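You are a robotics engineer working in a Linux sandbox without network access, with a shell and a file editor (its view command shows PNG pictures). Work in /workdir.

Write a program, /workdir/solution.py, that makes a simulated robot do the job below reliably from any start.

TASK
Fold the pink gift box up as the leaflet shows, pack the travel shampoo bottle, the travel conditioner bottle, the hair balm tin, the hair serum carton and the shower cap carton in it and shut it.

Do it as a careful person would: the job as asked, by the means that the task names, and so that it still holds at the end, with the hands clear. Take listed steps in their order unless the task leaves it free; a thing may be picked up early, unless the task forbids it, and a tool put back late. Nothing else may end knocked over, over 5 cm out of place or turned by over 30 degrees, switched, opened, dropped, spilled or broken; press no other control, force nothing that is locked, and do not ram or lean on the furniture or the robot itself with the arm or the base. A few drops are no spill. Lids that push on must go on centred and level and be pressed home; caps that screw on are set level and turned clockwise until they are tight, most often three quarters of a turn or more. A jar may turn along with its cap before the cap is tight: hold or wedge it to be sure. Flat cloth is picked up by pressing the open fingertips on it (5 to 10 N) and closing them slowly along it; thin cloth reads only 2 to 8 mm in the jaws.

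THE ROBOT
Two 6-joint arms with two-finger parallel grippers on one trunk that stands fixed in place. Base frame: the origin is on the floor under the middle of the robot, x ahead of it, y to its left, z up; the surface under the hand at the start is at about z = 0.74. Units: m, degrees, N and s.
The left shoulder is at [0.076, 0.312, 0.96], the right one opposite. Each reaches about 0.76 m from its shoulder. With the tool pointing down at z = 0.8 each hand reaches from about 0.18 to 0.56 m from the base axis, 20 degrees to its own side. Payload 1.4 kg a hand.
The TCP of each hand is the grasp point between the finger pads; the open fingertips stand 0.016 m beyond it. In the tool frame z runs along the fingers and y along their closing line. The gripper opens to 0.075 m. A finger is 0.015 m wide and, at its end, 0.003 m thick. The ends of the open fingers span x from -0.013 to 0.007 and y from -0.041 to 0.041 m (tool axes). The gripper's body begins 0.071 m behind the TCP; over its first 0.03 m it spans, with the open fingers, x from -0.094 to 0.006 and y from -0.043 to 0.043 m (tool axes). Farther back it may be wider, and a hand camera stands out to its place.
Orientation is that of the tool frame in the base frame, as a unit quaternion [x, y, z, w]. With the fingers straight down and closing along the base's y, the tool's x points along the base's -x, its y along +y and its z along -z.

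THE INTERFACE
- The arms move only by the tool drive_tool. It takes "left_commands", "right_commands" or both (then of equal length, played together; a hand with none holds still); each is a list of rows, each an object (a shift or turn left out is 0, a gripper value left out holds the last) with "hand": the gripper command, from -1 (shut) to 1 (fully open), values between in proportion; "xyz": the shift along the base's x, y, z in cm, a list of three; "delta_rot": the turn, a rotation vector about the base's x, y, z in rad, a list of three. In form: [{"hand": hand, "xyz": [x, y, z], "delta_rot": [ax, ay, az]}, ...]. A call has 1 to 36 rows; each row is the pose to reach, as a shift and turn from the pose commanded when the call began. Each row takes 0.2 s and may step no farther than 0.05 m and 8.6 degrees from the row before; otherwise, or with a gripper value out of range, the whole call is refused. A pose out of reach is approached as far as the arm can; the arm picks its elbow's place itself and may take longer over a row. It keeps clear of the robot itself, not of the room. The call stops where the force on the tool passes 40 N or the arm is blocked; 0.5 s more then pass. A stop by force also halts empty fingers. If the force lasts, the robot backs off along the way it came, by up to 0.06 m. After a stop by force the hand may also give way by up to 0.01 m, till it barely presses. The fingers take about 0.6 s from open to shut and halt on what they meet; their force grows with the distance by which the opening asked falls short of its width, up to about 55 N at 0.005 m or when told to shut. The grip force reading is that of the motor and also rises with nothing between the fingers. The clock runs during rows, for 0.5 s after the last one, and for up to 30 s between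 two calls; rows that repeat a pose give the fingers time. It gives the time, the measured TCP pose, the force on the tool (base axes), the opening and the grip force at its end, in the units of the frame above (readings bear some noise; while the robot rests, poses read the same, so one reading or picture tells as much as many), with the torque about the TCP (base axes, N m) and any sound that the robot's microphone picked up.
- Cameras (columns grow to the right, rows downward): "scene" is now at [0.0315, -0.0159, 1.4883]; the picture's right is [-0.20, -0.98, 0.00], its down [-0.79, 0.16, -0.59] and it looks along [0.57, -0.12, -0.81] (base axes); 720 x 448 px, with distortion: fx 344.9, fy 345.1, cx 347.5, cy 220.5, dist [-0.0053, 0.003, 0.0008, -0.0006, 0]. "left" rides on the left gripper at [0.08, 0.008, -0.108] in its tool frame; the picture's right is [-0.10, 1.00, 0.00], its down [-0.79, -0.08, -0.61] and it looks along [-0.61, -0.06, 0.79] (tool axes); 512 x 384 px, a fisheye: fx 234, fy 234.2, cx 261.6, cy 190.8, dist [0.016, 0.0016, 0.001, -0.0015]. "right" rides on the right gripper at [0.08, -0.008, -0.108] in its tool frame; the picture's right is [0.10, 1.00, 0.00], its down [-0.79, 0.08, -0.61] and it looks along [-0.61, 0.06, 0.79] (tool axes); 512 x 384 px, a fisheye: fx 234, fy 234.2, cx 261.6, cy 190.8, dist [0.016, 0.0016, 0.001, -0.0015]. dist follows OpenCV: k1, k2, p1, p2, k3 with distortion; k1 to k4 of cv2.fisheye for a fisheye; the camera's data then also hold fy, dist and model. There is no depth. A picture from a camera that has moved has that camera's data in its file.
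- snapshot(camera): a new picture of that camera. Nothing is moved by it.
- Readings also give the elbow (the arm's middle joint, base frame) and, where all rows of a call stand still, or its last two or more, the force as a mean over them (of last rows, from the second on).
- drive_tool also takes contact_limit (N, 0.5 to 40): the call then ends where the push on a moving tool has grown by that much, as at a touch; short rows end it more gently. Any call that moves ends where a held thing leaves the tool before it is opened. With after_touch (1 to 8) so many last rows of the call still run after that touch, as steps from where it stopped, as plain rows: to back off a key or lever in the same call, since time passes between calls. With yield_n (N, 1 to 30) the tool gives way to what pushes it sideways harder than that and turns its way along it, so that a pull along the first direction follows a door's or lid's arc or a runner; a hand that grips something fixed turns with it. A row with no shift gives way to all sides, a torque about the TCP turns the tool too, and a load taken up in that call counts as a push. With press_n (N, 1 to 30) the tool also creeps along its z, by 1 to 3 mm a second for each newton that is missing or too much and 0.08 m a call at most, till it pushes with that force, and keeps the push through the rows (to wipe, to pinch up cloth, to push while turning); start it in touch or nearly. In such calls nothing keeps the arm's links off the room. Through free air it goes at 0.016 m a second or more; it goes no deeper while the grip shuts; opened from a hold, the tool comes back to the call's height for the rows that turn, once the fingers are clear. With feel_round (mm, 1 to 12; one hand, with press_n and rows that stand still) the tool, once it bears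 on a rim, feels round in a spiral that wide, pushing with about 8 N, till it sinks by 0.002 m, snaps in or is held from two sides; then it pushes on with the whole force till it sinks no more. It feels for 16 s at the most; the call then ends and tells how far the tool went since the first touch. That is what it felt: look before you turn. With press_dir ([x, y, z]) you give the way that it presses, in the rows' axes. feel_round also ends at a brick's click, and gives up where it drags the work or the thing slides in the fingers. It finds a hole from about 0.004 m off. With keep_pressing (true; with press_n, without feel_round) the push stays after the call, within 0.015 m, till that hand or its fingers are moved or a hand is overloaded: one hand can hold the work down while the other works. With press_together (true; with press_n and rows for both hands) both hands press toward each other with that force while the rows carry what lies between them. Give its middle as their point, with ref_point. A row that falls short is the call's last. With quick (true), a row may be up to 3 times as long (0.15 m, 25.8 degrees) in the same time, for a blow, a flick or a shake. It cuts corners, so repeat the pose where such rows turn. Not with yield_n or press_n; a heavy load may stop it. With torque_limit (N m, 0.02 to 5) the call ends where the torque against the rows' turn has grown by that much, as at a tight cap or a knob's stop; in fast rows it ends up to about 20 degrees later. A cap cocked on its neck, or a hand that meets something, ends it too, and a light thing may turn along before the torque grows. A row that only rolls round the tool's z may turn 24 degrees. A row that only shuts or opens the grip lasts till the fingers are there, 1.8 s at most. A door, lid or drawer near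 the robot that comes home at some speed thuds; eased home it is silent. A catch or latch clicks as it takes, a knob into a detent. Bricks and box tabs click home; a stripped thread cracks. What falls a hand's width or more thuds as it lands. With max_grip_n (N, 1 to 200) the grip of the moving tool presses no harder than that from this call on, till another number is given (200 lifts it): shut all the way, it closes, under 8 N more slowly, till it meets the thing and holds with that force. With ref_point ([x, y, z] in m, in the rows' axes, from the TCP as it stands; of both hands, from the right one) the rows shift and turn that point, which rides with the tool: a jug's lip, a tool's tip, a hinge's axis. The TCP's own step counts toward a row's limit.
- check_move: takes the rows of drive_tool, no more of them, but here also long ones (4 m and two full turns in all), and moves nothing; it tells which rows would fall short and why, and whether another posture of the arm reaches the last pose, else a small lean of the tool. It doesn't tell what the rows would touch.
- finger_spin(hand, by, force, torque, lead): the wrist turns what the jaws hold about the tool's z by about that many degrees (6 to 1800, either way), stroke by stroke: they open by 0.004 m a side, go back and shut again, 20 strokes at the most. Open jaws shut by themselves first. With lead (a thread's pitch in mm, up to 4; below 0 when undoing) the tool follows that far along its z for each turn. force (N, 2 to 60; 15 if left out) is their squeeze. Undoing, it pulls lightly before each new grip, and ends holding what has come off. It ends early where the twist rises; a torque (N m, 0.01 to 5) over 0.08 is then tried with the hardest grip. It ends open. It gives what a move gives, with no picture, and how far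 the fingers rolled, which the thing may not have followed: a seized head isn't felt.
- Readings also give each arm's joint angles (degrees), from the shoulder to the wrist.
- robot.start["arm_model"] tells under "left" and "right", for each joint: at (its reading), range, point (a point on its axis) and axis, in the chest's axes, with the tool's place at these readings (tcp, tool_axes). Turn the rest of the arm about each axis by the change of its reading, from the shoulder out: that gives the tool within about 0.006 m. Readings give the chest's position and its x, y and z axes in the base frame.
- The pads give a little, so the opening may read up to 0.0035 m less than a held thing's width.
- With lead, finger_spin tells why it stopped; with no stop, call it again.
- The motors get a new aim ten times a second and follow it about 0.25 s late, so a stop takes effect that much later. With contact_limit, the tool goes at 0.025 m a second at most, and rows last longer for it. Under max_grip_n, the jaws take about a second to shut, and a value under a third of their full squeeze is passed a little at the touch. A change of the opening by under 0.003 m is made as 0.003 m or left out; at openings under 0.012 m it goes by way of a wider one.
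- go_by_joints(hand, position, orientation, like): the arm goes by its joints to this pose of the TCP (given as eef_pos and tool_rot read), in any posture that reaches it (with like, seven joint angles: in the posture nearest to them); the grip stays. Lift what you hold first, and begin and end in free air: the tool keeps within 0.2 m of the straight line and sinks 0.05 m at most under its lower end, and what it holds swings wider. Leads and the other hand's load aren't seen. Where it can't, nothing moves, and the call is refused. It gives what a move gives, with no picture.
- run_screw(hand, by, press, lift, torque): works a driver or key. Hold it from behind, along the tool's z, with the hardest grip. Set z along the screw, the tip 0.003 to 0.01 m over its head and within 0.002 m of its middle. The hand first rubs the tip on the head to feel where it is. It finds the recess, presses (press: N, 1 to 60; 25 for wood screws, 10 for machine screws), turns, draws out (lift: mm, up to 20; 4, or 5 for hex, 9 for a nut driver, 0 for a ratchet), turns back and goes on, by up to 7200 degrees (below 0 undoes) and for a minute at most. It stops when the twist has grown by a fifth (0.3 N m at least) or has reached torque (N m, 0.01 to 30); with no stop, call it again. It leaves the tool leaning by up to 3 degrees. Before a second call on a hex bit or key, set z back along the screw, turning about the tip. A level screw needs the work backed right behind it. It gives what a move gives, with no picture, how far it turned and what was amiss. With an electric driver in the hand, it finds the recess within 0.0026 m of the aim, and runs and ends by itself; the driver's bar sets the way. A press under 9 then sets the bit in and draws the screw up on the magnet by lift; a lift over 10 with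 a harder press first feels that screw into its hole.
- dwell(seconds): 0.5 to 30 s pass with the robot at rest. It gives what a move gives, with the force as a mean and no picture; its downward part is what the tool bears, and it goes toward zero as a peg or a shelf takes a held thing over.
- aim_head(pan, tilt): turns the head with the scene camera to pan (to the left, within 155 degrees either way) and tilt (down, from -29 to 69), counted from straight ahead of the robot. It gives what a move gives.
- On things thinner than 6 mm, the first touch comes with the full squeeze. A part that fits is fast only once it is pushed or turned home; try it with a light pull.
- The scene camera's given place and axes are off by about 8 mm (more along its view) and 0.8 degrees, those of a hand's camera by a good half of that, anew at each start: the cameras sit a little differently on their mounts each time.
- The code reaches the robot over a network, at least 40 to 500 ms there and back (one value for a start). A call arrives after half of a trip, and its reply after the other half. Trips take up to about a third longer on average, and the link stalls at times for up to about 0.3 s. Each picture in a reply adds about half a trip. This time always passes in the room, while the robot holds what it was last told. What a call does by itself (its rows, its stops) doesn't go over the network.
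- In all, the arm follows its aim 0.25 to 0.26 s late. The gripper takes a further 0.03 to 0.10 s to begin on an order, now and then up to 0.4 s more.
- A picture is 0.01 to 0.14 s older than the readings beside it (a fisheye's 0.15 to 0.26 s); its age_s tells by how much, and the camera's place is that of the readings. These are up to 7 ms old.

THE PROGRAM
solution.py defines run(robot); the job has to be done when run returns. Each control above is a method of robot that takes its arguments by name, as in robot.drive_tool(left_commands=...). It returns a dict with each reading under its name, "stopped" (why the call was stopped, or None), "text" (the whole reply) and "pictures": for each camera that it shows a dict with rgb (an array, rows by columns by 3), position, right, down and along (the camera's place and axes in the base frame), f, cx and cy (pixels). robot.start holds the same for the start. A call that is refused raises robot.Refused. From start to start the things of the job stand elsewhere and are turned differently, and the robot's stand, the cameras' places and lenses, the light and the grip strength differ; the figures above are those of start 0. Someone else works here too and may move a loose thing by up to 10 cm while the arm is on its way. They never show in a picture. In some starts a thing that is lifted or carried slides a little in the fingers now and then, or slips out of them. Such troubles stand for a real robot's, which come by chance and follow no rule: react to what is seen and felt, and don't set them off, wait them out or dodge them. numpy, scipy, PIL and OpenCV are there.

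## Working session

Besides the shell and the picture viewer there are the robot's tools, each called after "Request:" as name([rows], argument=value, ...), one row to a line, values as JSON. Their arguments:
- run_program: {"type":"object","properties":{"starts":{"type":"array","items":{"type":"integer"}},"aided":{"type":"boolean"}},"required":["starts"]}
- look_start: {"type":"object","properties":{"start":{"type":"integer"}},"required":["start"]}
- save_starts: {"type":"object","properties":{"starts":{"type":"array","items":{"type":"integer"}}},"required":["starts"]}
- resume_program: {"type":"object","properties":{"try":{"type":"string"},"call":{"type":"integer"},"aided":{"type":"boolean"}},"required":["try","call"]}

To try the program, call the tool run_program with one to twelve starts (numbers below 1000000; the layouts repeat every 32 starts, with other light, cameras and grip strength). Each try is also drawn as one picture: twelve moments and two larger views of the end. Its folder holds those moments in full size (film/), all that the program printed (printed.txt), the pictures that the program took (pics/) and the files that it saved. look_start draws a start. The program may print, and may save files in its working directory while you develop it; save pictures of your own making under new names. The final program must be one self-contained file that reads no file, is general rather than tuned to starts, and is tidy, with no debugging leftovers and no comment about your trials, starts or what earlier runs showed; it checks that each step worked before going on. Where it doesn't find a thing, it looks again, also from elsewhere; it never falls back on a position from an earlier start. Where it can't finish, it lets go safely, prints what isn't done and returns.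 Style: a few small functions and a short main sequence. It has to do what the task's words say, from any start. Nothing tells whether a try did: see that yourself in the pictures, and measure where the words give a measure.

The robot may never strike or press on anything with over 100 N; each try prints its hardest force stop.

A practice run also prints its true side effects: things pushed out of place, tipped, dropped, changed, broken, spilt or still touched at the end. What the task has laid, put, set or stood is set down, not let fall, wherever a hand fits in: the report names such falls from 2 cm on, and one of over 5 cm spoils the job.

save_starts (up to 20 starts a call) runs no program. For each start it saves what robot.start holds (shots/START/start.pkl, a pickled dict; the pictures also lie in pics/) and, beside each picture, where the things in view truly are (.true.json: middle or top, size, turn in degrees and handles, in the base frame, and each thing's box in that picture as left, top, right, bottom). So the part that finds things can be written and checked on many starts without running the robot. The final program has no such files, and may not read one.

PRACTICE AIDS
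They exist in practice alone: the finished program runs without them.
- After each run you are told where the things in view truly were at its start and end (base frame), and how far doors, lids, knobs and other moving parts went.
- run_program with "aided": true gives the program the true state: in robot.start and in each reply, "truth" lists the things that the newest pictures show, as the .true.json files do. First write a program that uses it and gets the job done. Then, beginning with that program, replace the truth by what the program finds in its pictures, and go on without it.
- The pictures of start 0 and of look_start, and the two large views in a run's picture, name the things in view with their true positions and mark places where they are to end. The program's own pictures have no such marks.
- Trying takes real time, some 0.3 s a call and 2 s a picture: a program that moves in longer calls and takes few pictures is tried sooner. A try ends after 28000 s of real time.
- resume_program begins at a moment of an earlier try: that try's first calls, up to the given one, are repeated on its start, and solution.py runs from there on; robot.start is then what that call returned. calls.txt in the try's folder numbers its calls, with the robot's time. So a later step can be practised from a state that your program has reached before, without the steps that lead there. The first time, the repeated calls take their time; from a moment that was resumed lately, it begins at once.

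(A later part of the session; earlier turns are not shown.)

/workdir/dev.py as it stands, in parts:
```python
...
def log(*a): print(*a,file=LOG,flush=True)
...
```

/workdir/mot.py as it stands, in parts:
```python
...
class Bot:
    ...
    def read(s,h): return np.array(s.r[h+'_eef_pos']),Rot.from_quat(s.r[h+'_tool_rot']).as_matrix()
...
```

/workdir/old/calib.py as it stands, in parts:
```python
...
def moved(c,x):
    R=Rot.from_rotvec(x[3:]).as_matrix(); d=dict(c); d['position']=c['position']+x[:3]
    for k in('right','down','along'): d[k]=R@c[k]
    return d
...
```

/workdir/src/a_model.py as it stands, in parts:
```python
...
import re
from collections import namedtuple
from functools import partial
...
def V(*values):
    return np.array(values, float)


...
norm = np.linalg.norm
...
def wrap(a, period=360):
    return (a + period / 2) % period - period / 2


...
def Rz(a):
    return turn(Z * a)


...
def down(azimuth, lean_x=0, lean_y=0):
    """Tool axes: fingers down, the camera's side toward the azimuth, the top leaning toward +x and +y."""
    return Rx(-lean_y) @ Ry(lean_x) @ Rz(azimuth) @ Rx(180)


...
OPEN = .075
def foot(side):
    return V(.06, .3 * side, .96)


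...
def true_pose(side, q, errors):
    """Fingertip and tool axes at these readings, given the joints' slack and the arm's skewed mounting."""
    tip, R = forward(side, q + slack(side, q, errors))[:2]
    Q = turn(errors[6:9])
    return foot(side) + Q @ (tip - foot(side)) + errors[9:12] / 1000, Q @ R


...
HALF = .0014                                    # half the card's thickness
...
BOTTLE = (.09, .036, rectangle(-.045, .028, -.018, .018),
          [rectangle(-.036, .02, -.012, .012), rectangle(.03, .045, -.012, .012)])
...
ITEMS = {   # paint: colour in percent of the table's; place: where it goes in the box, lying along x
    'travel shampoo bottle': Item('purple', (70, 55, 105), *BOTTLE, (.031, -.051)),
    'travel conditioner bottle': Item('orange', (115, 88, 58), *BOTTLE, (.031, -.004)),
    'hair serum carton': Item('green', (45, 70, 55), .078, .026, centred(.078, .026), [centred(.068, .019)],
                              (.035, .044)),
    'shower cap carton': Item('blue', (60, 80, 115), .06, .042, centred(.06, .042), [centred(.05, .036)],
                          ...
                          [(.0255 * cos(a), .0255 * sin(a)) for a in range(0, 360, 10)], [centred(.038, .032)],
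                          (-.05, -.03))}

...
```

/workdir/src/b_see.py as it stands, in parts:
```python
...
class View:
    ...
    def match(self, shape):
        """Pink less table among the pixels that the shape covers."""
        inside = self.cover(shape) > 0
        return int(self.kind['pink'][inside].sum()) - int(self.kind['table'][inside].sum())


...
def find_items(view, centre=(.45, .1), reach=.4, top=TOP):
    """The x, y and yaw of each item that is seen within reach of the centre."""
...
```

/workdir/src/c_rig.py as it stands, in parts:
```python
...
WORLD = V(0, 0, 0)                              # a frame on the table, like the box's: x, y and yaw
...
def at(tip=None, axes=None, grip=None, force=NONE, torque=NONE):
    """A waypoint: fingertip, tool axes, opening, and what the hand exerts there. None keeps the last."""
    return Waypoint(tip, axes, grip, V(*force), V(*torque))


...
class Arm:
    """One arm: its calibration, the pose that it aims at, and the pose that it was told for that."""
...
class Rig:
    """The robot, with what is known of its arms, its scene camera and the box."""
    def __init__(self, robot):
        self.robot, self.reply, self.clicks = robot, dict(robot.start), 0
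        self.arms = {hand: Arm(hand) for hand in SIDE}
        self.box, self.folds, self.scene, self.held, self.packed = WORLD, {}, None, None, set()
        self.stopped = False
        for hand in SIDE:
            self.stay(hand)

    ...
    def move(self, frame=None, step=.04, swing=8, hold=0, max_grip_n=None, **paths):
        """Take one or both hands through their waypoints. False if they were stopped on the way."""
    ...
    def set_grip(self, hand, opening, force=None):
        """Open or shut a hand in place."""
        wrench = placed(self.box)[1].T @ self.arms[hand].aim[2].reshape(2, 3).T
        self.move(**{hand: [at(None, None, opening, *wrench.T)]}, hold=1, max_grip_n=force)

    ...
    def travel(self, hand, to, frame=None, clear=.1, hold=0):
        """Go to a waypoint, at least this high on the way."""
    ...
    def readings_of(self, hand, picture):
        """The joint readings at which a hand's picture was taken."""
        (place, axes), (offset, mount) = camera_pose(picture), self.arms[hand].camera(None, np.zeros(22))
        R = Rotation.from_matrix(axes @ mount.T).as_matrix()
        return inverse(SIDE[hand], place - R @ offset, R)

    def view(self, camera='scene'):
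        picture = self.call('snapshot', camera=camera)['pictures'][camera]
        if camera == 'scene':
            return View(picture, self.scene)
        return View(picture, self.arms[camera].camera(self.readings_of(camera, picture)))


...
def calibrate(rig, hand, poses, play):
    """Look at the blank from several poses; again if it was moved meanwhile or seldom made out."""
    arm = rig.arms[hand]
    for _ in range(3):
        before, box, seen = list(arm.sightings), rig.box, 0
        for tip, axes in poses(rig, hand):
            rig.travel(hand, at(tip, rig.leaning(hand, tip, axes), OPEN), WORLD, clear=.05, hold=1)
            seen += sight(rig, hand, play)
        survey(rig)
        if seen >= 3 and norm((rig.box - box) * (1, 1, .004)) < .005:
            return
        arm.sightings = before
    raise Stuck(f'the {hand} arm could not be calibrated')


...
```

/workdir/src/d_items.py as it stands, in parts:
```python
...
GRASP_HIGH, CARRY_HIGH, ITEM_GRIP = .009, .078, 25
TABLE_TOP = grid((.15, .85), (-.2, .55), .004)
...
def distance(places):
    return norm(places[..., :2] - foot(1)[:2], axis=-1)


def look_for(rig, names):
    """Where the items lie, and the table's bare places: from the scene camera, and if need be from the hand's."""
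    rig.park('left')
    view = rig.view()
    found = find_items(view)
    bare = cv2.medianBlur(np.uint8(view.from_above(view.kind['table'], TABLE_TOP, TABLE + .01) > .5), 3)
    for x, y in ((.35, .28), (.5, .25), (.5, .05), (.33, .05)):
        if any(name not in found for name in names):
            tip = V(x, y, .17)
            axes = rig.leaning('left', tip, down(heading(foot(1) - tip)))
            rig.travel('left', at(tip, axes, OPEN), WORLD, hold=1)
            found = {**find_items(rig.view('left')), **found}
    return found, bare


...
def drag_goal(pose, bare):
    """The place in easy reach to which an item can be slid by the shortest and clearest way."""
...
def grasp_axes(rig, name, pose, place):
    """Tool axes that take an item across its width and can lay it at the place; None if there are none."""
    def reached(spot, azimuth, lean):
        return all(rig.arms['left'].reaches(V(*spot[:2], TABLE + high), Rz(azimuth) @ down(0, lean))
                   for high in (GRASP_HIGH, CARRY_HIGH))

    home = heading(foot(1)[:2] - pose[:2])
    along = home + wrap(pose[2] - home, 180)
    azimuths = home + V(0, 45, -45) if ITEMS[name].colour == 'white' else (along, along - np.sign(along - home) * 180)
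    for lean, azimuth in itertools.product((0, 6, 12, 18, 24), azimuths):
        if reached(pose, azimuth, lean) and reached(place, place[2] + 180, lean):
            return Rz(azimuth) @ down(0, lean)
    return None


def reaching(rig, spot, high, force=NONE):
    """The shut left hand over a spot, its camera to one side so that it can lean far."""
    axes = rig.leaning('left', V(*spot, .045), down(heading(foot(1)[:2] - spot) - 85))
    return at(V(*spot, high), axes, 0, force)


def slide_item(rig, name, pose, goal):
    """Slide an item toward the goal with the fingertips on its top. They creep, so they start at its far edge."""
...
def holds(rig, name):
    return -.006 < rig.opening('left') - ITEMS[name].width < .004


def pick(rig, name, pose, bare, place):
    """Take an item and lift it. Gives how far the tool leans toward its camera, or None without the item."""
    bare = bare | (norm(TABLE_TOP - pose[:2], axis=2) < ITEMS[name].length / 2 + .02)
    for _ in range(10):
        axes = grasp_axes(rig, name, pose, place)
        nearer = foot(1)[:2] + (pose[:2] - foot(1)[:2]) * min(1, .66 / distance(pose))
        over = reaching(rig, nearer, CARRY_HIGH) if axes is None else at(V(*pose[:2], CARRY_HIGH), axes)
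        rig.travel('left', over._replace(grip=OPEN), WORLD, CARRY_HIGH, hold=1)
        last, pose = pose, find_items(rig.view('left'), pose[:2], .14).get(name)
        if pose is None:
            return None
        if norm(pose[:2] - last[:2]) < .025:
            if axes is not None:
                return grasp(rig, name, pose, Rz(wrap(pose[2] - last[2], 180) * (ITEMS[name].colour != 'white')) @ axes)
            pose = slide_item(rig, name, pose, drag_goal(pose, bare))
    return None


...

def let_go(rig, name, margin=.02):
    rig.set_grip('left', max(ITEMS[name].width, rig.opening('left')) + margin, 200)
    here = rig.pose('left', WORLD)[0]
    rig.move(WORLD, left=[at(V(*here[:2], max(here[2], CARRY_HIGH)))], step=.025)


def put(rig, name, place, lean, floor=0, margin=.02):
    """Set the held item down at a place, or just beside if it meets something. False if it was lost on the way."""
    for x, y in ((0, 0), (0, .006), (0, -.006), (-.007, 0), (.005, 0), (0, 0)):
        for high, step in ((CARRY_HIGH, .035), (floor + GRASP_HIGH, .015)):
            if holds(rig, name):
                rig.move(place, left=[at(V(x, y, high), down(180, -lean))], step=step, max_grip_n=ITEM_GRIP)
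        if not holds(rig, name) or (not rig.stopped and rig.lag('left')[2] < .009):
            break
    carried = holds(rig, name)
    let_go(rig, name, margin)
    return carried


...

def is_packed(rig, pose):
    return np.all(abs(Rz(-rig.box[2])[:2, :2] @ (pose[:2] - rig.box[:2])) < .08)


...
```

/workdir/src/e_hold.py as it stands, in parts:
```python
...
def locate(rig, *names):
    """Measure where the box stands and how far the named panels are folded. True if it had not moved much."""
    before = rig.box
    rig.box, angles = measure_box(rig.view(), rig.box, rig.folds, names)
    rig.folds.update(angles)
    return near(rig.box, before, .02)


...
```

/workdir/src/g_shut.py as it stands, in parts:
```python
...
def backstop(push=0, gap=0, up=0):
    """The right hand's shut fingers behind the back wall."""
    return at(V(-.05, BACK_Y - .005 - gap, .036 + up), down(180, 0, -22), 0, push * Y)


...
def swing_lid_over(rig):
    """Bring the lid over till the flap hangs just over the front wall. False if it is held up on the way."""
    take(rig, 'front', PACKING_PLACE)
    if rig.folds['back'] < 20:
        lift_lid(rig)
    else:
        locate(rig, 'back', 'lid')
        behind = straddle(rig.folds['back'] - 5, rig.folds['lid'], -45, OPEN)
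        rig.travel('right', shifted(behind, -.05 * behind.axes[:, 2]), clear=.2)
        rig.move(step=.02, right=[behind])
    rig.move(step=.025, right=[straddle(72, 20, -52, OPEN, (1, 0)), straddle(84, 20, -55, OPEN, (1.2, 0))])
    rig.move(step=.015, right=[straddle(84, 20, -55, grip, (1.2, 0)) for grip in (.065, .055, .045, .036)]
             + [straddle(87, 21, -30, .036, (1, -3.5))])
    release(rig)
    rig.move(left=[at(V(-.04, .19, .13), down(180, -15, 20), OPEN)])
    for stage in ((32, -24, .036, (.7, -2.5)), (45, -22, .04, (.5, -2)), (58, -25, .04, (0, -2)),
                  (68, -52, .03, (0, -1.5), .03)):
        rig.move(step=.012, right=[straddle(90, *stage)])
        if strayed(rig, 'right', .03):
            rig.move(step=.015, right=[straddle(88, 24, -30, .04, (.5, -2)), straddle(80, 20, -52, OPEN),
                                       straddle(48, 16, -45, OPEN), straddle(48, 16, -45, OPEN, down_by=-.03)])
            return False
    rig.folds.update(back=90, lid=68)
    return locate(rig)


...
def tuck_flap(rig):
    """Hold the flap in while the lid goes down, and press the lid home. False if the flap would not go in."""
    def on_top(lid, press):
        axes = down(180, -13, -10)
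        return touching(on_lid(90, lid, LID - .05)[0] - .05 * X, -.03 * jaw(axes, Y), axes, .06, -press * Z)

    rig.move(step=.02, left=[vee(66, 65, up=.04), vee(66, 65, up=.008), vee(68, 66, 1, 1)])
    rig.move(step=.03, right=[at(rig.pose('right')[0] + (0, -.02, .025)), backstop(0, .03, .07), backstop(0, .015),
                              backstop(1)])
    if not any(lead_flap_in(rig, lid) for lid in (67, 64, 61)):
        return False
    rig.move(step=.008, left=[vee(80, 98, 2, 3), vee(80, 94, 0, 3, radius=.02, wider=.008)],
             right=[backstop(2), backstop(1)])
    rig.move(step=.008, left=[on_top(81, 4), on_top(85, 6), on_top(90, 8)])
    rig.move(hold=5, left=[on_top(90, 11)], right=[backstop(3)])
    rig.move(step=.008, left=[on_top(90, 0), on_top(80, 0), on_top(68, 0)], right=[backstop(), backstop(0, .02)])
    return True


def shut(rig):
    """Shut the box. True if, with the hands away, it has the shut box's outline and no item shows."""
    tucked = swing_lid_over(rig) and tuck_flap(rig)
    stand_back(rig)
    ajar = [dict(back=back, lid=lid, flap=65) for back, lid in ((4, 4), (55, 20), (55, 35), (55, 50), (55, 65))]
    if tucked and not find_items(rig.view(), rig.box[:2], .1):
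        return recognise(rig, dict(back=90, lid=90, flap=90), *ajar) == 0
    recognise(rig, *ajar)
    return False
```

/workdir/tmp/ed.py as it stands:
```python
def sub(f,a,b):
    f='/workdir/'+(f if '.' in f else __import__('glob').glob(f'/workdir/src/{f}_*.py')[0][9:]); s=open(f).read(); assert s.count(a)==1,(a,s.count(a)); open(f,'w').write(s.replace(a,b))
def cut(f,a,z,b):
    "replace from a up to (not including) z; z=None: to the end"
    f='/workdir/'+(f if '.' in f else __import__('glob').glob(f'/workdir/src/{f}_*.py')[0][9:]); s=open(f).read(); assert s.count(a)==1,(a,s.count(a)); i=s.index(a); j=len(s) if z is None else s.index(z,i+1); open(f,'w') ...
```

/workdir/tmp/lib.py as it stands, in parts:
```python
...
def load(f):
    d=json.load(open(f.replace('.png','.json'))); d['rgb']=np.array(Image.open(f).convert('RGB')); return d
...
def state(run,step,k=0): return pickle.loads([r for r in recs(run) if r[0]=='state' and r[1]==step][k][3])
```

```bash
cd /workdir; ./lg 072 35 18 | grep -E "blue" | tail -12; echo; ./lg 072 31 18 | grep -E "blue" | tail -14; echo;  ./lg 071 20 18 | grep -E "green" | tail -8; echo; ./lg 072 37 18 | grep -E "white|grasp|put|slide" | tail -32; echo;  ./lg 072 30 18 | sed -n 1,40p
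```

```text
 = find_items white[-11 -1 0] green[-11 -1 1] blue[-11 0 2] purple[-11 -3 1] orange[-10 -1 1]
 = find_items green[-11 -1 1] blue[-11 0 2] purple[-11 -3 1] orange[-10 -1 1]
 = find_items blue[-13 2 2] purple[-13 1 -1]
 = find_items green[-11 -1 1] blue[-11 0 2] white[-12 -2 0] orange[-10 -1 1] purple[-11 -1 2]
 = find_items blue[-12 2 0] green[-11 1 1]
 = find_items blue[-11 0 2] white[-10 -3 0] green[-10 -1 3] orange[-10 -1 1] purple[-11 -1 2]
 = find_items blue[13 0 2]
353 grasp:923 l[3 0 4]F[3 0 0]o40 | blue[539 262 54 175 2]
355 put:941 l[-1 0 -2]F[-2 1 0]o40 | blue[404 -5 117 175 11] STOP stopped in row 9 (left hand): the arm was blocked; the commanded pose is now the
356 settle649 l[8 -6 8]F[-1 0 0]o40 | blue[392 5 105 175 8]
357 put:941 l[0 -2 1]F[0 -1 1]o40 | box[10 1 1 0 0] blue[354 36 5 175 0]
358 set_gr642 l[1 -2 1]F[0 1 -1]o48 | blue[354 36 2 175 0]

 = find_items white[4 -3 0] blue[5 -4 1] green[5 -4 0] orange[4 -6 0] purple[4 -3 2]
 = find_items white[4 -4 0] blue[4 -5 1] green[5 -4 0] orange[4 -5 0] purple[4 -3 2]
 = find_items blue[5 -4 1] green[5 -4 0] orange[4 -5 0] purple[4 -3 2]
 = find_items blue[4 -3 -1] green[5 -2 0] orange[5 -1 0]
 = find_items green[5 -4 0] blue[5 -4 1] white[3 -4 0] orange[3 -5 0] purple[4 -4 0]
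 = find_items green[6 -3 0] blue[6 -4 -1]
 = find_items blue[4 -5 1] white[3 -4 0] green[4 -4 0] orange[4 -3 0] purple[4 -3 2]
 = find_items blue[-1 -1 -3]
401 set_gr642 l[0 0 0]F[0 0 0]o40 | blue[531 226 -1 137 0]
402 grasp:923 l[-1 0 -4]F[-3 0 0]o40 | blue[531 226 64 137 0]
404 put:941 l[1 0 -2]F[-1 1 0]o40 | blue[363 37 65 175 4]
405 put:941 l[3 -1 3]F[2 -1 -2]o40 | blue[364 36 5 176 4]
406 set_gr642 l[2 -1 2]F[0 0 -1]o47 | blue[364 36 2 176 0]
 = find_items white[3 -3 0] blue[4 -3 0] orange[3 -5 2] purple[4 -4 0] green[6 -4 0]

 = find_items green[3 -1 1] blue[-1 -1 -1] white[-1 -3 0] orange[0 -1 2] purple[1 0 -1]
 = find_items green[2 -1 1] orange[0 -1 2] blue[1 -1 3] purple[1 0 -1]
 = find_items green[16 -3 1]
348 set_gr642 l[0 1 -1]F[-2 0 -1]o26 | green[551 288 4 -45 1]
349 grasp:925 l[13 1 -2]a4F[3 -1 2]o26 | green[546 288 55 -45 1]
351 put:943 l[1 0 3]F[-1 1 1]o26 | green[444 21 92 -3 4]
352 put:943 l[0 0 2]F[0 0 1]o26 | green[429 31 12 -3 1]
353 set_gr642 l[-1 0 0]F[0 0 0]o30 | green[429 31 3 -3 0]

301 grasp:923 l[-3 1 -2]F[0 0 2]o35 | purple[294 266 64 89 0]
303 put:941 l[-2 2 -1]F[3 -3 0]o35 | purple[425 -51 64 176 1]
304 put:941 l[-1 2 4]F[2 -1 0]o35 | purple[426 -51 3 176 0]
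 = find_items green[-1 -9 1] orange[-2 -12 2] white[-2 -7 0] blue[-3 -12 0] purple[0 -9 2]
312 slide_886 l[-3 0 -2]F[-1 0 -1]o0
313 slide_891 l[5 -1 -1]F[2 -2 -3]o0 | orange[359 179 0 173 0]
317 grasp:921 l[-1 0 2]F[1 0 -1]o60
319 grasp:923 l[-2 0 -1]F[2 -1 -1]o35 | orange[358 180 67 172 1]
321 put:941 l[1 3 1]F[2 -2 0]o35 | orange[431 -4 68 177 1]
322 put:941 l[1 -1 3]F[0 0 -1]o35 | orange[430 -7 3 177 0]
 = find_items green[-1 -9 1] white[-2 -7 0] blue[-3 -12 0] orange[1 -10 1] purple[1 -9 1]
 = find_items blue[-1 -9 0] white[-1 -7 0]
330 grasp:921 l[-1 1 3]F[0 0 -1]o66
332 grasp:923 l[-4 -1 -2]F[3 1 1]o40 | blue[421 267 65 -170 0]
334 put:941 l[-1 0 1]F[-1 0 0]o40 | blue[357 44 63 176 1]
335 put:941 l[1 -1 6]F[0 -1 -5]o40 | blue[358 44 2 176 0]
 = find_items green[-1 -9 1] white[-2 -7 0] orange[1 -10 1] blue[1 -10 -2] purple[1 -9 1]
343 grasp:921 l[2 0 4]F[0 0 0]o50
345 grasp:923 l[-1 1 -5]F[0 0 2]o25 | green[490 196 62 -90 1]
347 put:941 l[1 0 -1]F[3 -1 1]o25 | green[437 42 67 -4 1]
348 put:941 l[2 0 3]F[0 -1 0]o25 | green[437 42 6 -4 0]
 = find_items white[-2 -7 0] green[1 -11 0] blue[1 -10 -2] orange[1 -10 1] purple[1 -9 -1]
 = find_items white[0 -11 0]
356 slide_886 l[-3 0 2]F[2 -1 -7]o0
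357 slide_891 l[5 1 2]F[-4 -1 -4]o0 | white[541 315 0 -132 0]
 = find_items white[17 2 0]
361 grasp:921 l[-1 -1 -1]F[-4 0 0]o75
362 set_gr642 l[0 -2 -1]F[3 0 1]o46 | white[543 310 0 -132 1]
363 grasp:923 l[-9 -2 -10]F[-2 -1 1]o46 | white[534 310 59 -132 0]
365 put:941 l[-2 -2 -3]F[2 -3 0]o46 | box[-3 -3 1 3 0] purple[426 -62 3 180 0] orange[428 -16 3 -180 0] white[327 -26 68 179 1] green[432 33 3 0 0] blue[353 30 2 180 0]
366 put:941 l[1 -3 4]F[0 0 -1]o46 | white[330 -29 10 179 2]
367 set_gr642 l[1 -3 3]F[0 -1 -1]o56 | white[330 -29 3 179 0]

== 18 pack the items call 309 robot 613s
 = find_items green[4 -2 -1] white[2 -1 0] blue[1 -2 0] orange[0 -1 0] purple[0 -3 -2]
 = locate err[1 1 0] 
313 travel669 l[2 2 1]F[-1 1 0]o75 | box[-1 -1 1 0 0]
 = find_items white[1 5 0] blue[2 2 4] orange[-1 3 -4] purple[3 4 -2]
315 grasp:921 l[1 -1 0]F[0 0 -1]o60
316 set_gr642 l[-1 -1 -1]F[0 0 -1]o35
317 grasp:923 l[-3 -1 -3]F[-2 -1 0]o35 | purple[301 259 66 -89 0]
 = locate err[1 1 0] 
319 put:941 l[0 0 -1]F[0 0 0]o35 | purple[432 -62 67 -2 1] BW2
320 put:941 l[1 1 2]F[-3 3 0]o35 | purple[431 -63 3 -2 1]
321 set_gr642 l[1 -1 3]F[0 0 0]o41
322 let_go933 l[-1 2 -5]F[2 -2 0]o41
 = find_items green[4 -2 -1] white[1 0 0] blue[1 -2 0] orange[0 -1 0] purple[0 1 2]
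 = locate err[1 1 0] 
 = find_items blue[2 1 0] orange[-1 1 -2] white[2 0 0]
328 grasp:921 l[1 1 2]F[1 -1 0]o75
329 set_gr642 l[0 2 0]F[1 0 0]o50
330 grasp:923 l[-1 1 0]F[0 -1 1]o50 | white[301 173 68 -157 1]
 = locate err[1 1 0] 
332 put:941 l[-16 55 2]a19F[-2 2 0]o34 | white[328 63 52 -121 6] STOP stopped in row 7 (left hand): the held thing left the tool; the commanded pose i
333 settle649 l[1 1 1]F[0 1 0]o18
334 set_gr642 l[0 1 -1]F[-1 -1 1]o56
335 let_go933 l[0 0 -1]F[-1 -1 1]o56
 = find_items green[5 -2 -1] blue[1 -2 0] orange[0 -1 0] purple[0 -1 0]
 = find_items blue[2 1 0] orange[-1 2 -2] purple[0 0 0]
 = find_items orange[1 2 -2] purple[-1 1 2]
 = find_items green[4 1 1] purple[0 -1 0]
 = find_items orange[1 0 0] blue[2 -1 0] purple[0 -1 0] green[6 8 -1]
 = locate err[1 1 0] 
 = find_items blue[2 2 0]
349 grasp:921 l[1 -1 3]F[1 0 0]o66
350 set_gr642 l[0 0 1]F[0 1 0]o41
351 grasp:923 l[-1 0 0]F[3 0 0]o41 | blue[378 249 67 -89 0]
 = locate err[1 1 0] 
353 put:941 l[0 1 -1]F[2 -1 0]o41 | white[326 24 18 -95 81] blue[359 36 67 -2 1]
354 put:941 l[5 -4 16]F[1 -1 -9]o41 | white[322 22 18 -91 83] blue[358 31 21 -3 45]
355 put:941 l[-1 -3 -1]F[0 0 0]o41 | box[-4 0 1 1 0] purple[428 -61 3 -1 0] white[319 23 18 -90 82] blue[352 37 68 -2 46]
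356 put:941 l[3 -4 16]F[-2 0 -9]o41 | blue[356 35 21 -3 45]
357 put:941 l[-2 1 0]F[0 0 2]o41 | box[-6 1 1 2 0] white[316 23 18 -90 82] blue[351 30 69 -2 46]
```

```bash
cd /workdir; grep -B7 -A8 "find_items blue\[13 0 2\]" runs/072_start35/log.txt | cut -c1-200; echo; grep -B5 -A4 "find_items green\[16" runs/071_start20/log.txt | cut -c1-200; echo; grep -B5 -A4 "find_items white\[17" runs/072_start37/log.txt | cut -c1-200; echo;  grep -B5 -A4 "find_items blue\[-1 -1 -3" runs/072_start31/log.txt | cut -c1-200; grep -n "34[6-9]\|35[0-6]" runs/072_start35/calls.txt | head -12 | cut -c1-200
```

```text
346 652s park>travel:669  l[-1 -1 -2]a1F[0 2 0]o75 | 
347 652s look_for>view:689 scene  | 
  = find_items blue[-11 0 2] white[-10 -3 0] green[-10 -1 3] orange[-10 -1 1] purple[-11 -1 2]
348 652s locate>view:689 scene  | 
  = locate err[-11 -1 0] 
349 658s pick>travel:669  l[-1 0 0]a0F[4 0 0]o75 | 
350 658s pick>view:689 left  | 
  = find_items blue[13 0 2]
351 661s pick>grasp:921  l[-13 -1 -7]a3F[3 0 1]o66 | 
352 664s grasp>set_grip:642  l[0 0 1]a0F[-4 -1 -2]o40 | 
353 665s pick>grasp:923  l[3 0 4]a2F[3 0 0]o40 | blue[539 262 54 175 2]
354 665s locate>view:689 scene  | 
  = locate err[-11 -1 0] 
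355 668s pack>put:941  l[-1 0 -2]a2F[-2 1 0]o40 | blue[404 -5 117 175 11] STOP stopped in row 9 (left hand): the arm was blocked; the commanded pose is now the
356 669s put>settle:649  l[8 -6 8]a2F[-1 0 0]o40 | blue[392 5 105 175 8]
357 671s pack>put:941  l[0 -2 1]a0F[0 -1 1]o40 | box[10 1 1 0 0] blue[354 36 5 175 0]

343 621s park>travel:669  l[-2 0 0]a0F[0 1 1]o75 | 
344 621s look_for>view:689 scene  | 
  = find_items green[2 -1 1] orange[0 -1 2] blue[1 -1 3] purple[1 0 -1]
345 626s pick>travel:669  l[0 1 1]a0F[4 -1 0]o75 | 
346 626s pick>view:689 left  | 
  = find_items green[16 -3 1]
347 629s pick>grasp:923  l[-2 1 -3]a0F[-3 0 0]o50 | 
348 631s grasp>set_grip:642  l[0 1 -1]a0F[-2 0 -1]o26 | green[551 288 4 -45 1]
349 632s pick>grasp:925  l[13 1 -2]a4F[3 -1 2]o26 | green[546 288 55 -45 1]
350 632s locate>view:689 scene  | 

356 788s pick>slide_item:886  l[-3 0 2]a1F[2 -1 -7]o0 | 
357 791s pick>slide_item:891  l[5 1 2]a1F[-4 -1 -4]o0 | white[541 315 0 -132 0]
358 792s slide_item>withdraw:674  l[-1 0 -3]a1F[3 0 0]o0 | 
359 797s pick>travel:669  l[-3 -2 -3]a1F[4 0 1]o75 | 
360 797s pick>view:689 left  | 
  = find_items white[17 2 0]
361 800s pick>grasp:921  l[-1 -1 -1]a0F[-4 0 0]o75 | 
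362 803s grasp>set_grip:642  l[0 -2 -1]a0F[3 0 1]o46 | white[543 310 0 -132 1]
363 805s pick>grasp:923  l[-9 -2 -10]a1F[-2 -1 1]o46 | white[534 310 59 -132 0]
364 805s locate>view:689 scene  | 

  = find_items blue[4 -5 1] white[3 -4 0] green[4 -4 0] orange[4 -3 0] purple[4 -3 2]
397 814s locate>view:689 scene  | 
  = locate err[4 -3 0] 
398 821s pick>travel:669  l[3 0 5]a1F[-5 0 -2]o75 | 
399 821s pick>view:689 left  | 
  = find_items blue[-1 -1 -3]
400 824s pick>grasp:921  l[1 -1 2]a0F[0 0 0]o66 | 
401 827s grasp>set_grip:642  l[0 0 0]a0F[0 0 0]o40 | blue[531 226 -1 137 0]
402 828s pick>grasp:923  l[-1 0 -4]a0F[-3 0 0]o40 | blue[531 226 64 137 0]
403 828s locate>view:689 scene  | 
180:180 346.1 s drive_tool
181:181 348.2 s drive_tool
182:182 350.2 s drive_tool
183:183 352.2 s drive_tool
184:184 352.3 s snapshot
185:185 356.2 s drive_tool
346:346 652.2 s drive_tool
347:347 652.3 s snapshot
348:348 654.8 s snapshot
349:349 658.2 s drive_tool
350:350 658.2 s snapshot
351:351 661.1 s drive_tool
```

```bash
cd /workdir; cat > tmp/q2.py <<'E'
exec(open('/workdir/tmp/lib.py').read())
import re
for run in sorted(glob.glob('runs/07[12]_*')):
    try: s=state(run,18)
    except IndexError: continue
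    L=open(run+'/log.txt').read().split('\n'); arm=Arm('left'); arm.__dict__.update(s['arms']['left'])
    class R: arms={'left':arm}
    pics=sorted(glob.glob(run+'/pics/*_left.png')); calls=[i for i,l in enumerate(L) if re.match(r'\d+ \d+s \S+ left ',l)]
    assert len(pics)-1==len(calls) or len(pics)==len(calls),(len(pics),len(calls))
    pics=pics[-len(calls):]
    for f,i in zip(pics,calls):
        if 'pick>view' in L[i] and int(L[i].split()[0])>s['n']:
            p=load(f); q=Rig.readings_of(R,'left',p); tip,M=true_pose(1,q,arm.errors)
            if q[2]<50: print(run[5:],os.path.basename(f),q,(tip*1000).round(),'age',p.get('age_s'),L[i+1][14:50],L[i-1].split('  ')[1][:14])
E
python3 tmp/q2.py
```

```text
071_start20 378_left.png [  4.8  63.1  41.7  72.4  88.4 -40.6] [547. 285. 819.] age 0.195  green[16 -3 1] l[0 1 1]a0F[4 
071_start21 399_left.png [ 25.3  70.4  37.6  34.8  93.6 -80.5] [682.  77. 821.] age 0.208  green[-2 6 0] l[2 3 3]a1F[5 
071_start21 404_left.png [ 21.1  63.2  41.5  63.4  87.8 -13.5] [541. 128. 815.] age 0.224  green[-2 8 -1] orange[-2 7 -4] l[-3 0 -4]a1F[
071_start22 357_left.png [ 2.  62.1 42.8 71.5 96.2 72.9] [571. 267. 819.] age 0.179  orange[4 4 -1] blue[4 2 -3] l[1 1 1]a0F[1 
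071_start22 369_left.png [ 15.   63.8  48.2  33.2  93.5 -82.9] [698. 195. 822.] age 0.176  blue[4 1 -1] purple[3 2 3] l[1 1 4]a1F[2 
071_start22 374_left.png [ 15.1  67.9  32.2  73.7  90.2 -82.4] [589. 212. 819.] age 0.187  blue[5 3 0] l[0 0 0]a0F[-1
071_start22 392_left.png [ 24.2  65.4  47.2  28.7  93.7 -82.7] [686.  90. 820.] age 0.176  purple[3 2 -1] l[2 1 3]a1F[2 
071_start22 397_left.png [ 24.4  64.1  48.7  33.4  93.3 -83. ] [667.  95. 814.] age 0.185  purple[2 2 -1] l[-1 2 -4]a1F[
071_start22 402_left.png [ 24.4  65.5  39.8  51.9  91.9 -82.4] [630. 107. 820.] age 0.182  purple[3 3 -1] l[2 0 3]a1F[0 
071_start22 407_left.png [ 24.2  62.2  44.2  59.5  91.4 -82. ] [590. 126. 819.] age 0.172  purple[2 4 -1] l[0 0 1]a0F[1 
071_start22 413_left.png [ 17.3  61.9  43.8  70.3  72.3 -85.3] [550. 143. 814.] age 0.172  purple[3 4 0] l[0 0 -3]a0F[-
071_start23 402_left.png [  8.3  69.7  28.5  65.6  90.2 -84.1] [640. 252. 827.] age 0.242  blue[27 -30 -3] l[7 2 7]a2F[-3
071_start23 404_left.png [  9.9  66.8  38.3  53.   90.6 -84.1] [659. 234. 815.] age 0.239  blue[-6 -9 -1] l[0 1 -3]a1F[-
071_start23 406_left.png [  8.4  66.3  37.1  62.1  90.1 -84.1] [628. 252. 817.] age 0.26  blue[1 -10 1] l[1 -1 -1]a0F[
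071_start23 411_left.png [-1.  66.7 38.3 75.1 89.5 86.1] [571. 254. 803.] age 0.256  none l[-5 -2 -11]a2
071_start23 415_left.png [  8.5  61.3  45.7  66.7  89.7 -83.7] [582. 257. 817.] age 0.24  blue[0 -11 -1] l[0 -1 0]a0F[-
071_start26 400_left.png [13.1 63.2 42.  72.5 90.2  0.6] [516. 206. 815.] age 0.23  white[3 4 0] l[-3 -1 -3]a1F
072_start28 327_left.png [-12.2  63.2  40.7  68.   90.5  -0.9] [542. 403. 820.] age 0.178  orange[1 -3 -1] white[0 -1 0] l[-1 0 1]a0F[3
072_start28 340_left.png [ 10.7  64.1  44.6  45.   92.2 -81.3] [668. 236. 819.] age 0.177  orange[-3 -4 1] l[4 2 1]a0F[1 
072_start28 345_left.png [ 10.8  63.4  42.9  59.8  91.3 -81.2] [615. 242. 817.] age 0.18  orange[-4 -1 1] l[1 0 -1]a0F[-
072_start28 350_left.png [  8.   63.1  42.4  71.   84.7 -68.8] [560. 252. 813.] age 0.199  orange[-3 0 0] l[0 0 -4]a0F[-
072_start29 383_left.png [ 5.5 63.6 40.7 73.6 87.3 41.5] [530. 220. 819.] age 0.226  white[-5 3 0] l[-4 2 -1]a1F[
072_start29 396_left.png [ 23.7  68.8  41.8  31.5  90.1 -80.7] [680.  76. 814.] age 0.208  blue[-4 -3 1] l[-1 4 -5]a1F[
072_start29 401_left.png [ 24.   68.2  43.1  30.6  89.8 -80.7] [679.  73. 814.] age 0.208  blue[-6 -1 0] l[-1 1 -4]a0F[
072_start29 406_left.png [ 24.   69.2  33.4  55.2  88.9 -80. ] [623.  95. 816.] age 0.233  blue[-2 -2 -1] l[-4 1 -5]a1F[
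072_start29 411_left.png [ 23.9  61.6  45.6  62.9  87.8 -79.5] [561. 121. 815.] age 0.22  blue[-7 3 -1] l[-2 -1 -4]a0F
072_start30 430_left.png [ 22.3  67.5  43.9  32.5  92.4 -84.1] [688. 100. 820.] age 0.229  green[2 0 -1] l[-1 0 2]a0F[1
072_start30 435_left.png [ 22.3  68.2  40.2  39.5  92.1 -83.9] [676. 105. 819.] age 0.25  green[0 2 1] l[1 0 3]a0F[-4
072_start30 440_left.png [ 22.3  63.6  47.8  40.8  91.8 -83.5] [651. 113. 816.] age 0.239  green[2 0 1] l[-1 -2 -1]a0F
072_start30 445_left.png [ 22.1  67.   37.1  55.8  91.  -83.5] [630. 122. 821.] age 0.243  green[2 1 1] l[0 0 5]a0F[-3
072_start30 450_left.png [ 22.1  61.9  46.6  55.3  90.8 -83.1] [604. 132. 817.] age 0.231  green[1 0 1] l[0 -2 0]a0F[-
072_start30 456_left.png [ 21.9  67.3  34.5  70.4  90.  -83.2] [580. 140. 817.] age 0.237  green[2 0 0] l[0 -1 0]a0F[-
072_start30 461_left.png [ 21.9  65.1  37.4  73.6  89.7 -82.9] [560. 148. 821.] age 0.229  green[1 1 0] l[2 -1 4]a0F[-
072_start30 466_left.png [ 22.1  60.8  46.   73.5  89.2 -83.1] [534. 155. 820.] age 0.233  green[0 -1 -1] l[-1 0 2]a0F[0
072_start31 431_left.png [  9.3  63.6  39.8  74.5  85.2 -31.5] [540. 224. 822.] age 0.24  blue[-1 -1 -3] l[3 0 5]a1F[-5
072_start33 385_left.png [ 6.6 58.8 49.5 63.  89.8 -1.1] [540. 236. 816.] age 0.21  white[-6 -11 0] l[-2 -1 -2]a1F
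072_start33 398_left.png [ 19.5  64.   43.6  45.1  91.1 -81.6] [653. 133. 821.] age 0.232  orange[-4 -10 0] l[-1 -1 3]a0F[
072_start33 403_left.png [ 11.9  64.7  38.4  60.6  69.3 -56.3] [592. 149. 817.] age 0.216  orange[-4 -9 0] l[0 0 0]a0F[-3
072_start34 404_left.png [ 14.3  62.3  42.   65.3  84.4 -26.2] [562. 176. 821.] age 0.158  blue[6 1 -1] l[1 -1 3]a0F[5
072_start35 384_left.png [ 5.  58.6 49.2 60.5 90.6  1.8] [548. 262. 817.] age 0.201  blue[13 0 2] l[-1 0 0]a0F[4
072_start36 402_left.png [ 14.7  70.8  26.7  76.3  89.7 -79.4] [592. 201. 821.] age 0.197  blue[-5 3 0] l[1 -1 3]a0F[-
072_start37 388_left.png [  2.5  60.1  48.8  62.3  88.8 -79.8] [592. 307. 821.] age 0.25  white[0 -11 0] l[-2 1 3]a0F[4
072_start37 393_left.png [-3.9 63.7 41.3 74.1 91.9 42.8] [538. 302. 816.] age 0.248  white[17 2 0] l[-3 -2 -3]a1F
072_start52 415_left.png [  4.6  64.1  41.   72.9  88.3 -42.1] [543. 293. 813.] age 0.165  green[6 6 1] l[1 1 -2]a0F[4
```

```bash
cd /workdir; cat > tmp/q3.py <<'E'
import glob,re
for d in sorted(glob.glob('runs/0[67]*_start*')):
    try: L=open(d+'/log.txt').read().split('\n')
    except: continue
    out=[]
    for i,l in enumerate(L):
        if re.search(r'>put:|pick>grasp:',l):
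            lag=re.search(r' l\[(-?\d+) (-?\d+) (-?\d+)\]',l)
            for m in re.finditer(r'(white|blue|green|purple|orange)\[(-?\d+) (-?\d+) (-?\d+) (-?\d+) (\d+)\]',l):
                z=int(m[4])
                if z>30: out.append(f"{m[1][0]}{z-69-int(lag[3])}"+(f"t{m[6]}" if int(m[6])>3 else '')+('!' if 'STOP' in l else ''))
    if out: print(d[5:],' '.join(out))
E
python3 tmp/q3.py | cut -c1-230
```

```text
063_start12 o2 p3 b0
063_start20 o-1 p-3
063_start3 o-2 p-4 g-2
063_start5 g4
067_start0 o-2 o-1 b-1 b0 g0 g2
067_start1 p-1 p-1 b-2 b-3 g-1 g0
067_start2 o-1 o-3 p-1 p-1 w-1 w-2 g-2 g-1
067_start3 o0 o-1 p-2 p-3 g-1 g4
067_start4 o-3 o1 g-1 g1
067_start5 p0 p2
068_start0 o0 o-1 b-3 b-2 g0 g1
068_start1 p0 p-1 b-3 b-2 g-1 g0 p-1 b-2 b0 g0 g2 w0 w4 o-2 o1
068_start2 o0 o-1 p-2 p-2 w-1 w-2 g0 g0 o-2 o8 p-1 p7 g0 g4 w0 w4 w-64 b-1 b1
068_start3 o-1 o-2 p-2 p-3 g-1 g5 o-3 w-2 w3 p-4 g-2 g-8 b-4 b0
068_start4 o-3 o0 g1 g1 o-1 o16 p0 p13 w-2 w1 w-65t6 g-1 g4 b0 b4
068_start5 p1 p4 g0 g1 p0 p19 o-1 o12 g0 g18 g-74 b-2 b2 b-65
068_start6 p1 p1 o-1 o-1 w-2 w-1 p-1 p-1t4 b-1 b1 o-2 o-1t6 w0 w3 g-1 g1t4 g-64t9
068_start7 w-1 w-1 p-1 p-4 b6t4 b-5
069_start10 w-2 w0 p0 p3 o16 o-8t4 b0 b1
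069_start11 o0 o0 p0 p2
069_start12 o-1 o1 p-2 p1 b-3 b-1 g-1 g-1
069_start13 o-2 o-2 p-2 p-2 g0 g0
069_start14 o-2 o1 g1 g4 w-2 w0 b10 b-31t7
069_start15 b-1 b-1 g0 g1 p-2 p-1
069_start16 w0 w0
069_start17 b-1 b0 w-2 w2 p0 p6 g-1 g3
069_start18 p-2 p0 g-1 g0
069_start19 g1 g-1 o-2 o0
069_start8 o-1 o-2 p-1 p-1
069_start9 o0 o1 w0 w1 p-1 p0 b0 b0
070_start11 o0 o0 p0 p1
070_start12 o-1 o1 p-2 p1 b-1 b2 g-2 g-1 o0 o-2 b-2 b-2 p-2 p-2 g0 g-1 w-1 w-1
070_start16 w-1 w-1
070_start17 b-2 b-1 w-3 w-1 w-1 w0 p-2 p0 g-1 g1 w-1 w-2 b-2 b-2 p-2 p1 g-1 g-3 o-1 o-4
070_start18 b0 b0 p0 p0 g0 g1
070_start19 g1 g0 o-3 o5 p-1 p-15 g-2 g-2 w-2 w-1 o-2 o-2 b-2 b-1
071_start20 o-2 o-3 p-1 p-1 b-3 b12 o0 o0 p-1 p-1 w-2 w-1 b0 b1 g-12 g20t4
071_start21 b-3 b-1 o-1 o1 p0 p0 o-1 o-2 b-2 b-3 w-1 w0 p-2 p-2 g0 g1
071_start22 g-1 g-1 w0 w1 g-1 g-2 w-1 w0 o1 o2 b-2 b1 p-1 p0
071_start23 w-1 w-2 p-2 p-1 w-2 w-1 g0 g0 p-2 p-1 o1 o2 b-2 b0
071_start24 g-1 g-2 g-1 g-1 p-1 p-1 w-2 w-2 b-2 b3 o1 o2
071_start25 b-3 b-1 o-3 o-2 g-2 g-1 w-3 w-2 w-3 w-2 b-1 b-1 o0 o-1 g-1 g-1 p-2 p-2
071_start26 o1 o1 b-1 b-1 w0 w0 g3 g4 b-2 b-3 o-1 o-1 g0 g0 p-1 p-3 w-2 w0
071_start27 o-2 o0 w-1 w0 g3 g3 b0 b0 o0 o1 g0 g1 w0 w0 b0 b1 p1 p1
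072_start28 p1 p1 b-1 b0 g-2 g-1 w-1 w3 o0 o3
072_start29 o-1 o-2 g-2 g-3 p0 p0 o-1 o-1 g-1 g-2 p-2 p-2 w0 w1 b1 b2
072_start30 w-2 w-2 p2 p2 b0 b1 p0 p-1 w-1 w-19t6! b-2 b-1 b0t46 b0t46 b0t46 b0t46 b1t46 o-2 o-1 g0 g2
072_start31 w-3 w-1 o-3 o-1 p-2 p3 g0 g1 p-1 p-3 w-1 w-2 o-1 o-1 g-2 g-2 b-1 b-2t4
072_start32 o-2 o0 g0 g0 o-1 o-1 g0 g-4 b-2 b-1 w-1 w2 p0 p1
072_start33 p-1 p-1 b-2 b-4 g1 g1 p-2 p-1 b-2 b-1 g-3 g-2 w-1 w0 o-1 o0
072_start34 o-1 o-2 p-1 p-4t4 w-3 w-3 g2 g2 o-1 o0 p-1 p0 w0 w1 g0 g-1 b-2 b-2
072_start35 o0 o1 p-1 p-2 g-2 g-3 o-2 o-1 w-1 w1 p-1 p0 g1 g1 b-19 b50t11!
072_start36 p-1 p-1 o1 o1 g-2 g-1 p-2 p-2 g-2 g-3 w-3 w-1 o0 o0 b-2 b-1
072_start37 p-3 p2 g1 g-1 p-3 p-4 o-1 o-2 b-2 b-7 g-2 g-1 w0 w2
072_start38 p-2 p-1 o-1 o-1 w-1 w-1 p-2 p-2 b-2 b-2 o-2 o-4 w-2 w0 g-1 g2
072_start52 o-1 o0 p2 p1 b-2 b7 p-3 p-5 o-2 o-2 w-1 w1 b-4 b-3 g0 g4
```

```bash
cd /workdir; python3 - <<'E'
import sys; sys.path.insert(0,'tmp')
from ed import *
# places a little farther from the side walls
sub('a',"*BOTTLE, (.031, -.051))","*BOTTLE, (.029, -.051))")
sub('a',"*BOTTLE, (.031, -.004))","*BOTTLE, (.029, -.004))")
sub('a',"(.035, .044)),","(.032, .044)),")
sub('a',"(-.05, -.03))}","(-.049, -.03))}")
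sub('a',"from collections import namedtuple","from collections import Counter, namedtuple")
sub('c',"""        self.box, self.folds, self.scene, self.held, self.packed = WORLD, {}, None, None, set()
        self.stopped = False
""","""        self.box, self.folds, self.scene, self.held = WORLD, {}, None, None
        self.packed, self.handled, self.stopped = set(), Counter(), False
""")
sub('c',"WORLD, clear=.05, hold=1)","WORLD, clear=.05, hold=2)")
sub('d',"rig.travel('left', at(tip, axes, OPEN), WORLD, hold=1)","rig.travel('left', at(tip, axes, OPEN), WORLD, hold=4)")
sub('d',"""    azimuths = home + V(0, 45, -45) if ITEMS[name].colour == 'white' else (along, along - np.sign(along - home) * 180)
""","""    azimuths = along, along - np.sign(along - home) * 180
    if ITEMS[name].colour == 'white':
        azimuths = place[2] + 180, home, home + 45, home - 45
""")
cut('d',"def pick(rig","def let_go(",'''def pick(rig, name, pose, bare, place, margin=.024):
    """Take an item, once two looks agree on its pose, and lift it. Gives the tool's lean, or None without the item."""
    bare = bare | (norm(TABLE_TOP - pose[:2], axis=2) < ITEMS[name].length / 2 + .02)
    for _ in range(15):
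        axes = grasp_axes(rig, name, pose, place)
        nearer = foot(1)[:2] + (pose[:2] - foot(1)[:2]) * min(1, .66 / distance(pose))
        over = reaching(rig, nearer, CARRY_HIGH) if axes is None else at(V(*pose[:2], CARRY_HIGH), axes)
        rig.travel('left', over._replace(grip=OPEN), WORLD, CARRY_HIGH, hold=4)
        last, pose = pose, find_items(rig.view('left'), pose[:2], .14).get(name)
        if pose is None:
            return None
        if axes is None and norm(pose[:2] - last[:2]) < .025:
            pose = slide_item(rig, name, pose, drag_goal(pose, bare))
        elif norm(pose[:2] - last[:2]) < .006:
            twist = wrap(pose[2] - last[2], 180) * (ITEMS[name].colour != 'white')
            return grasp(rig, name, pose, Rz(twist) @ axes, min(ITEMS[name].width + margin, OPEN))
    return None


def grasp(rig, name, pose, axes, opening):
    rig.move(WORLD, step=.02, hold=2, left=[at(V(*pose[:2], high), axes, opening) for high in (.05, .03, GRASP_HIGH)])
    rig.set_grip('left', 0, ITEM_GRIP)
    if holds(rig, name) and rig.move(WORLD, left=[at(V(*pose[:2], CARRY_HIGH))], step=.025, max_grip_n=ITEM_GRIP):
        if holds(rig, name):
            return -np.degrees(np.arcsin(axes[2, 0]))
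    let_go(rig, name, opening - ITEMS[name].width)
    return None


''')
sub('d',"def let_go(rig, name, margin=.02):","def let_go(rig, name, margin):")
cut('d',"    for x, y in ((0, 0), (0, .006)","    carried = holds",'''    def moved(tip, step):
        return holds(rig, name) and rig.move(place, step, hold=2, max_grip_n=ITEM_GRIP, left=[at(tip, down(180, -lean))])

    for x, y in ((0, 0), (0, 0), (0, .006), (0, -.006), (-.006, 0), (.005, 0), (0, 0)):
        lowered = moved(V(x, y, CARRY_HIGH), .03) and moved(V(x, y, floor + GRASP_HIGH), .015)
        if lowered and rig.lag('left')[2] < .009:
            break
''')
cut('d',"def is_packed(",None,'''def is_inside(rig, pose):
    return np.all(abs(Rz(-rig.box[2])[:2, :2] @ (pose[:2] - rig.box[:2])) < .08)


def place_for(rig, name):
    return rig.box + Rz(rig.box[2]) @ (*ITEMS[name].place, 0)


def is_packed(rig, name, pose):
    """Whether an item is at its place, where the lid's wings and flap pass it, or inside and past setting right."""
    off = abs(Rz(-rig.box[2]) @ (pose - place_for(rig, name)))
    return np.all(off[:2] < (.0075, .01)) or (is_inside(rig, pose) and rig.handled[name] > 3)


def pack(rig):
    """Put the items at their places in the open box: first any that lie askew in it, then the nearest."""
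    for _ in range(12):
        found, bare = look_for(rig, set(ITEMS) - rig.packed)
        locate(rig)
        loose = [name for name in found if not is_packed(rig, name, found[name])]
        rig.packed = rig.packed.union(found).difference(loose)
        if not loose:
            return len(rig.packed) == len(ITEMS)
        name = min(loose, key=lambda name: distance(found[name]) - is_inside(rig, found[name]))
        rig.handled[name] += 1
        lean = pick(rig, name, found[name], bare, place_for(rig, name), .011 if is_inside(rig, found[name]) else .024)
        if lean is not None:
            locate(rig)
            if put(rig, name, place_for(rig, name), lean, 2 * HALF, .005):
                rig.packed.add(name)
    return False
''')
sub('g',"    if rig.folds['back'] < 20:","    if rig.folds['back'] + rig.folds['lid'] < 20:")
sub('g','''    rig.move(step=.008, left=[on_top(90, 0), on_top(80, 0), on_top(68, 0)], right=[backstop(), backstop(0, .02)])
    return True''','''    home = rig.lag('left')[2] < .006
    rig.move(step=.008, left=[on_top(90, 0), on_top(80, 0), on_top(68, 0)], right=[backstop(), backstop(0, .02)])
    return home''')
sub('g','''False if the flap would not go in."""''','''False if it would not go home."""''')
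sub('g',"""    ajar = [dict(back=back, lid=lid, flap=65) for back, lid in ((4, 4), (55, 20), (55, 35), (55, 50), (55, 65))]
""","""    ajar = [dict(back=back, lid=lid, flap=65)
            for back, lid in ((4, 4), (20, 15), (15, 35), (35, 20), (55, 20), (55, 35), (55, 50), (55, 65))]
""")
E
awk 'length>120{print FILENAME": "FNR": "length}' src/*.py; grep -h "on_top\|tuck_flap:16[2-3]" runs/072_start{28,29,35,36,38,52}/log.txt | grep "r\[" | cut -c1-120 | awk 'NR%1==0' | grep -E "F\[-?[0-9]+ -?[0-9]+ -(7|8|9|1[0-9]|2[0-9])\]"
```

```text
src/d_items.py: 138: 121
367 756s shut>tuck_flap:1623  l[-3 2 -4]a1F[-1 0 -8]o59 r[1 9 4]a2F[0 2 0]o0 | LB92
429 913s shut>tuck_flap:1623  l[-4 1 -4]a1F[-1 0 -10]o60 r[2 7 4]a2F[0 1 0]o0 | 
397 728s shut>tuck_flap:1623  l[-3 -4 10]a1F[1 -1 -16]o59 r[1 7 4]a2F[0 1 0]o0 | 
418 765s shut>tuck_flap:1623  l[-2 1 -4]a1F[0 0 -10]o59 r[1 7 3]a2F[0 1 0]o0 | 
410 792s shut>tuck_flap:1623  l[-3 1 -2]a1F[-1 0 -10]o59 r[1 8 4]a2F[0 2 1]o0 | 
426 885s shut>tuck_flap:1623  l[-4 1 -5]a1F[0 0 -10]o59 r[2 8 4]a2F[1 1 0]o0 | 
```

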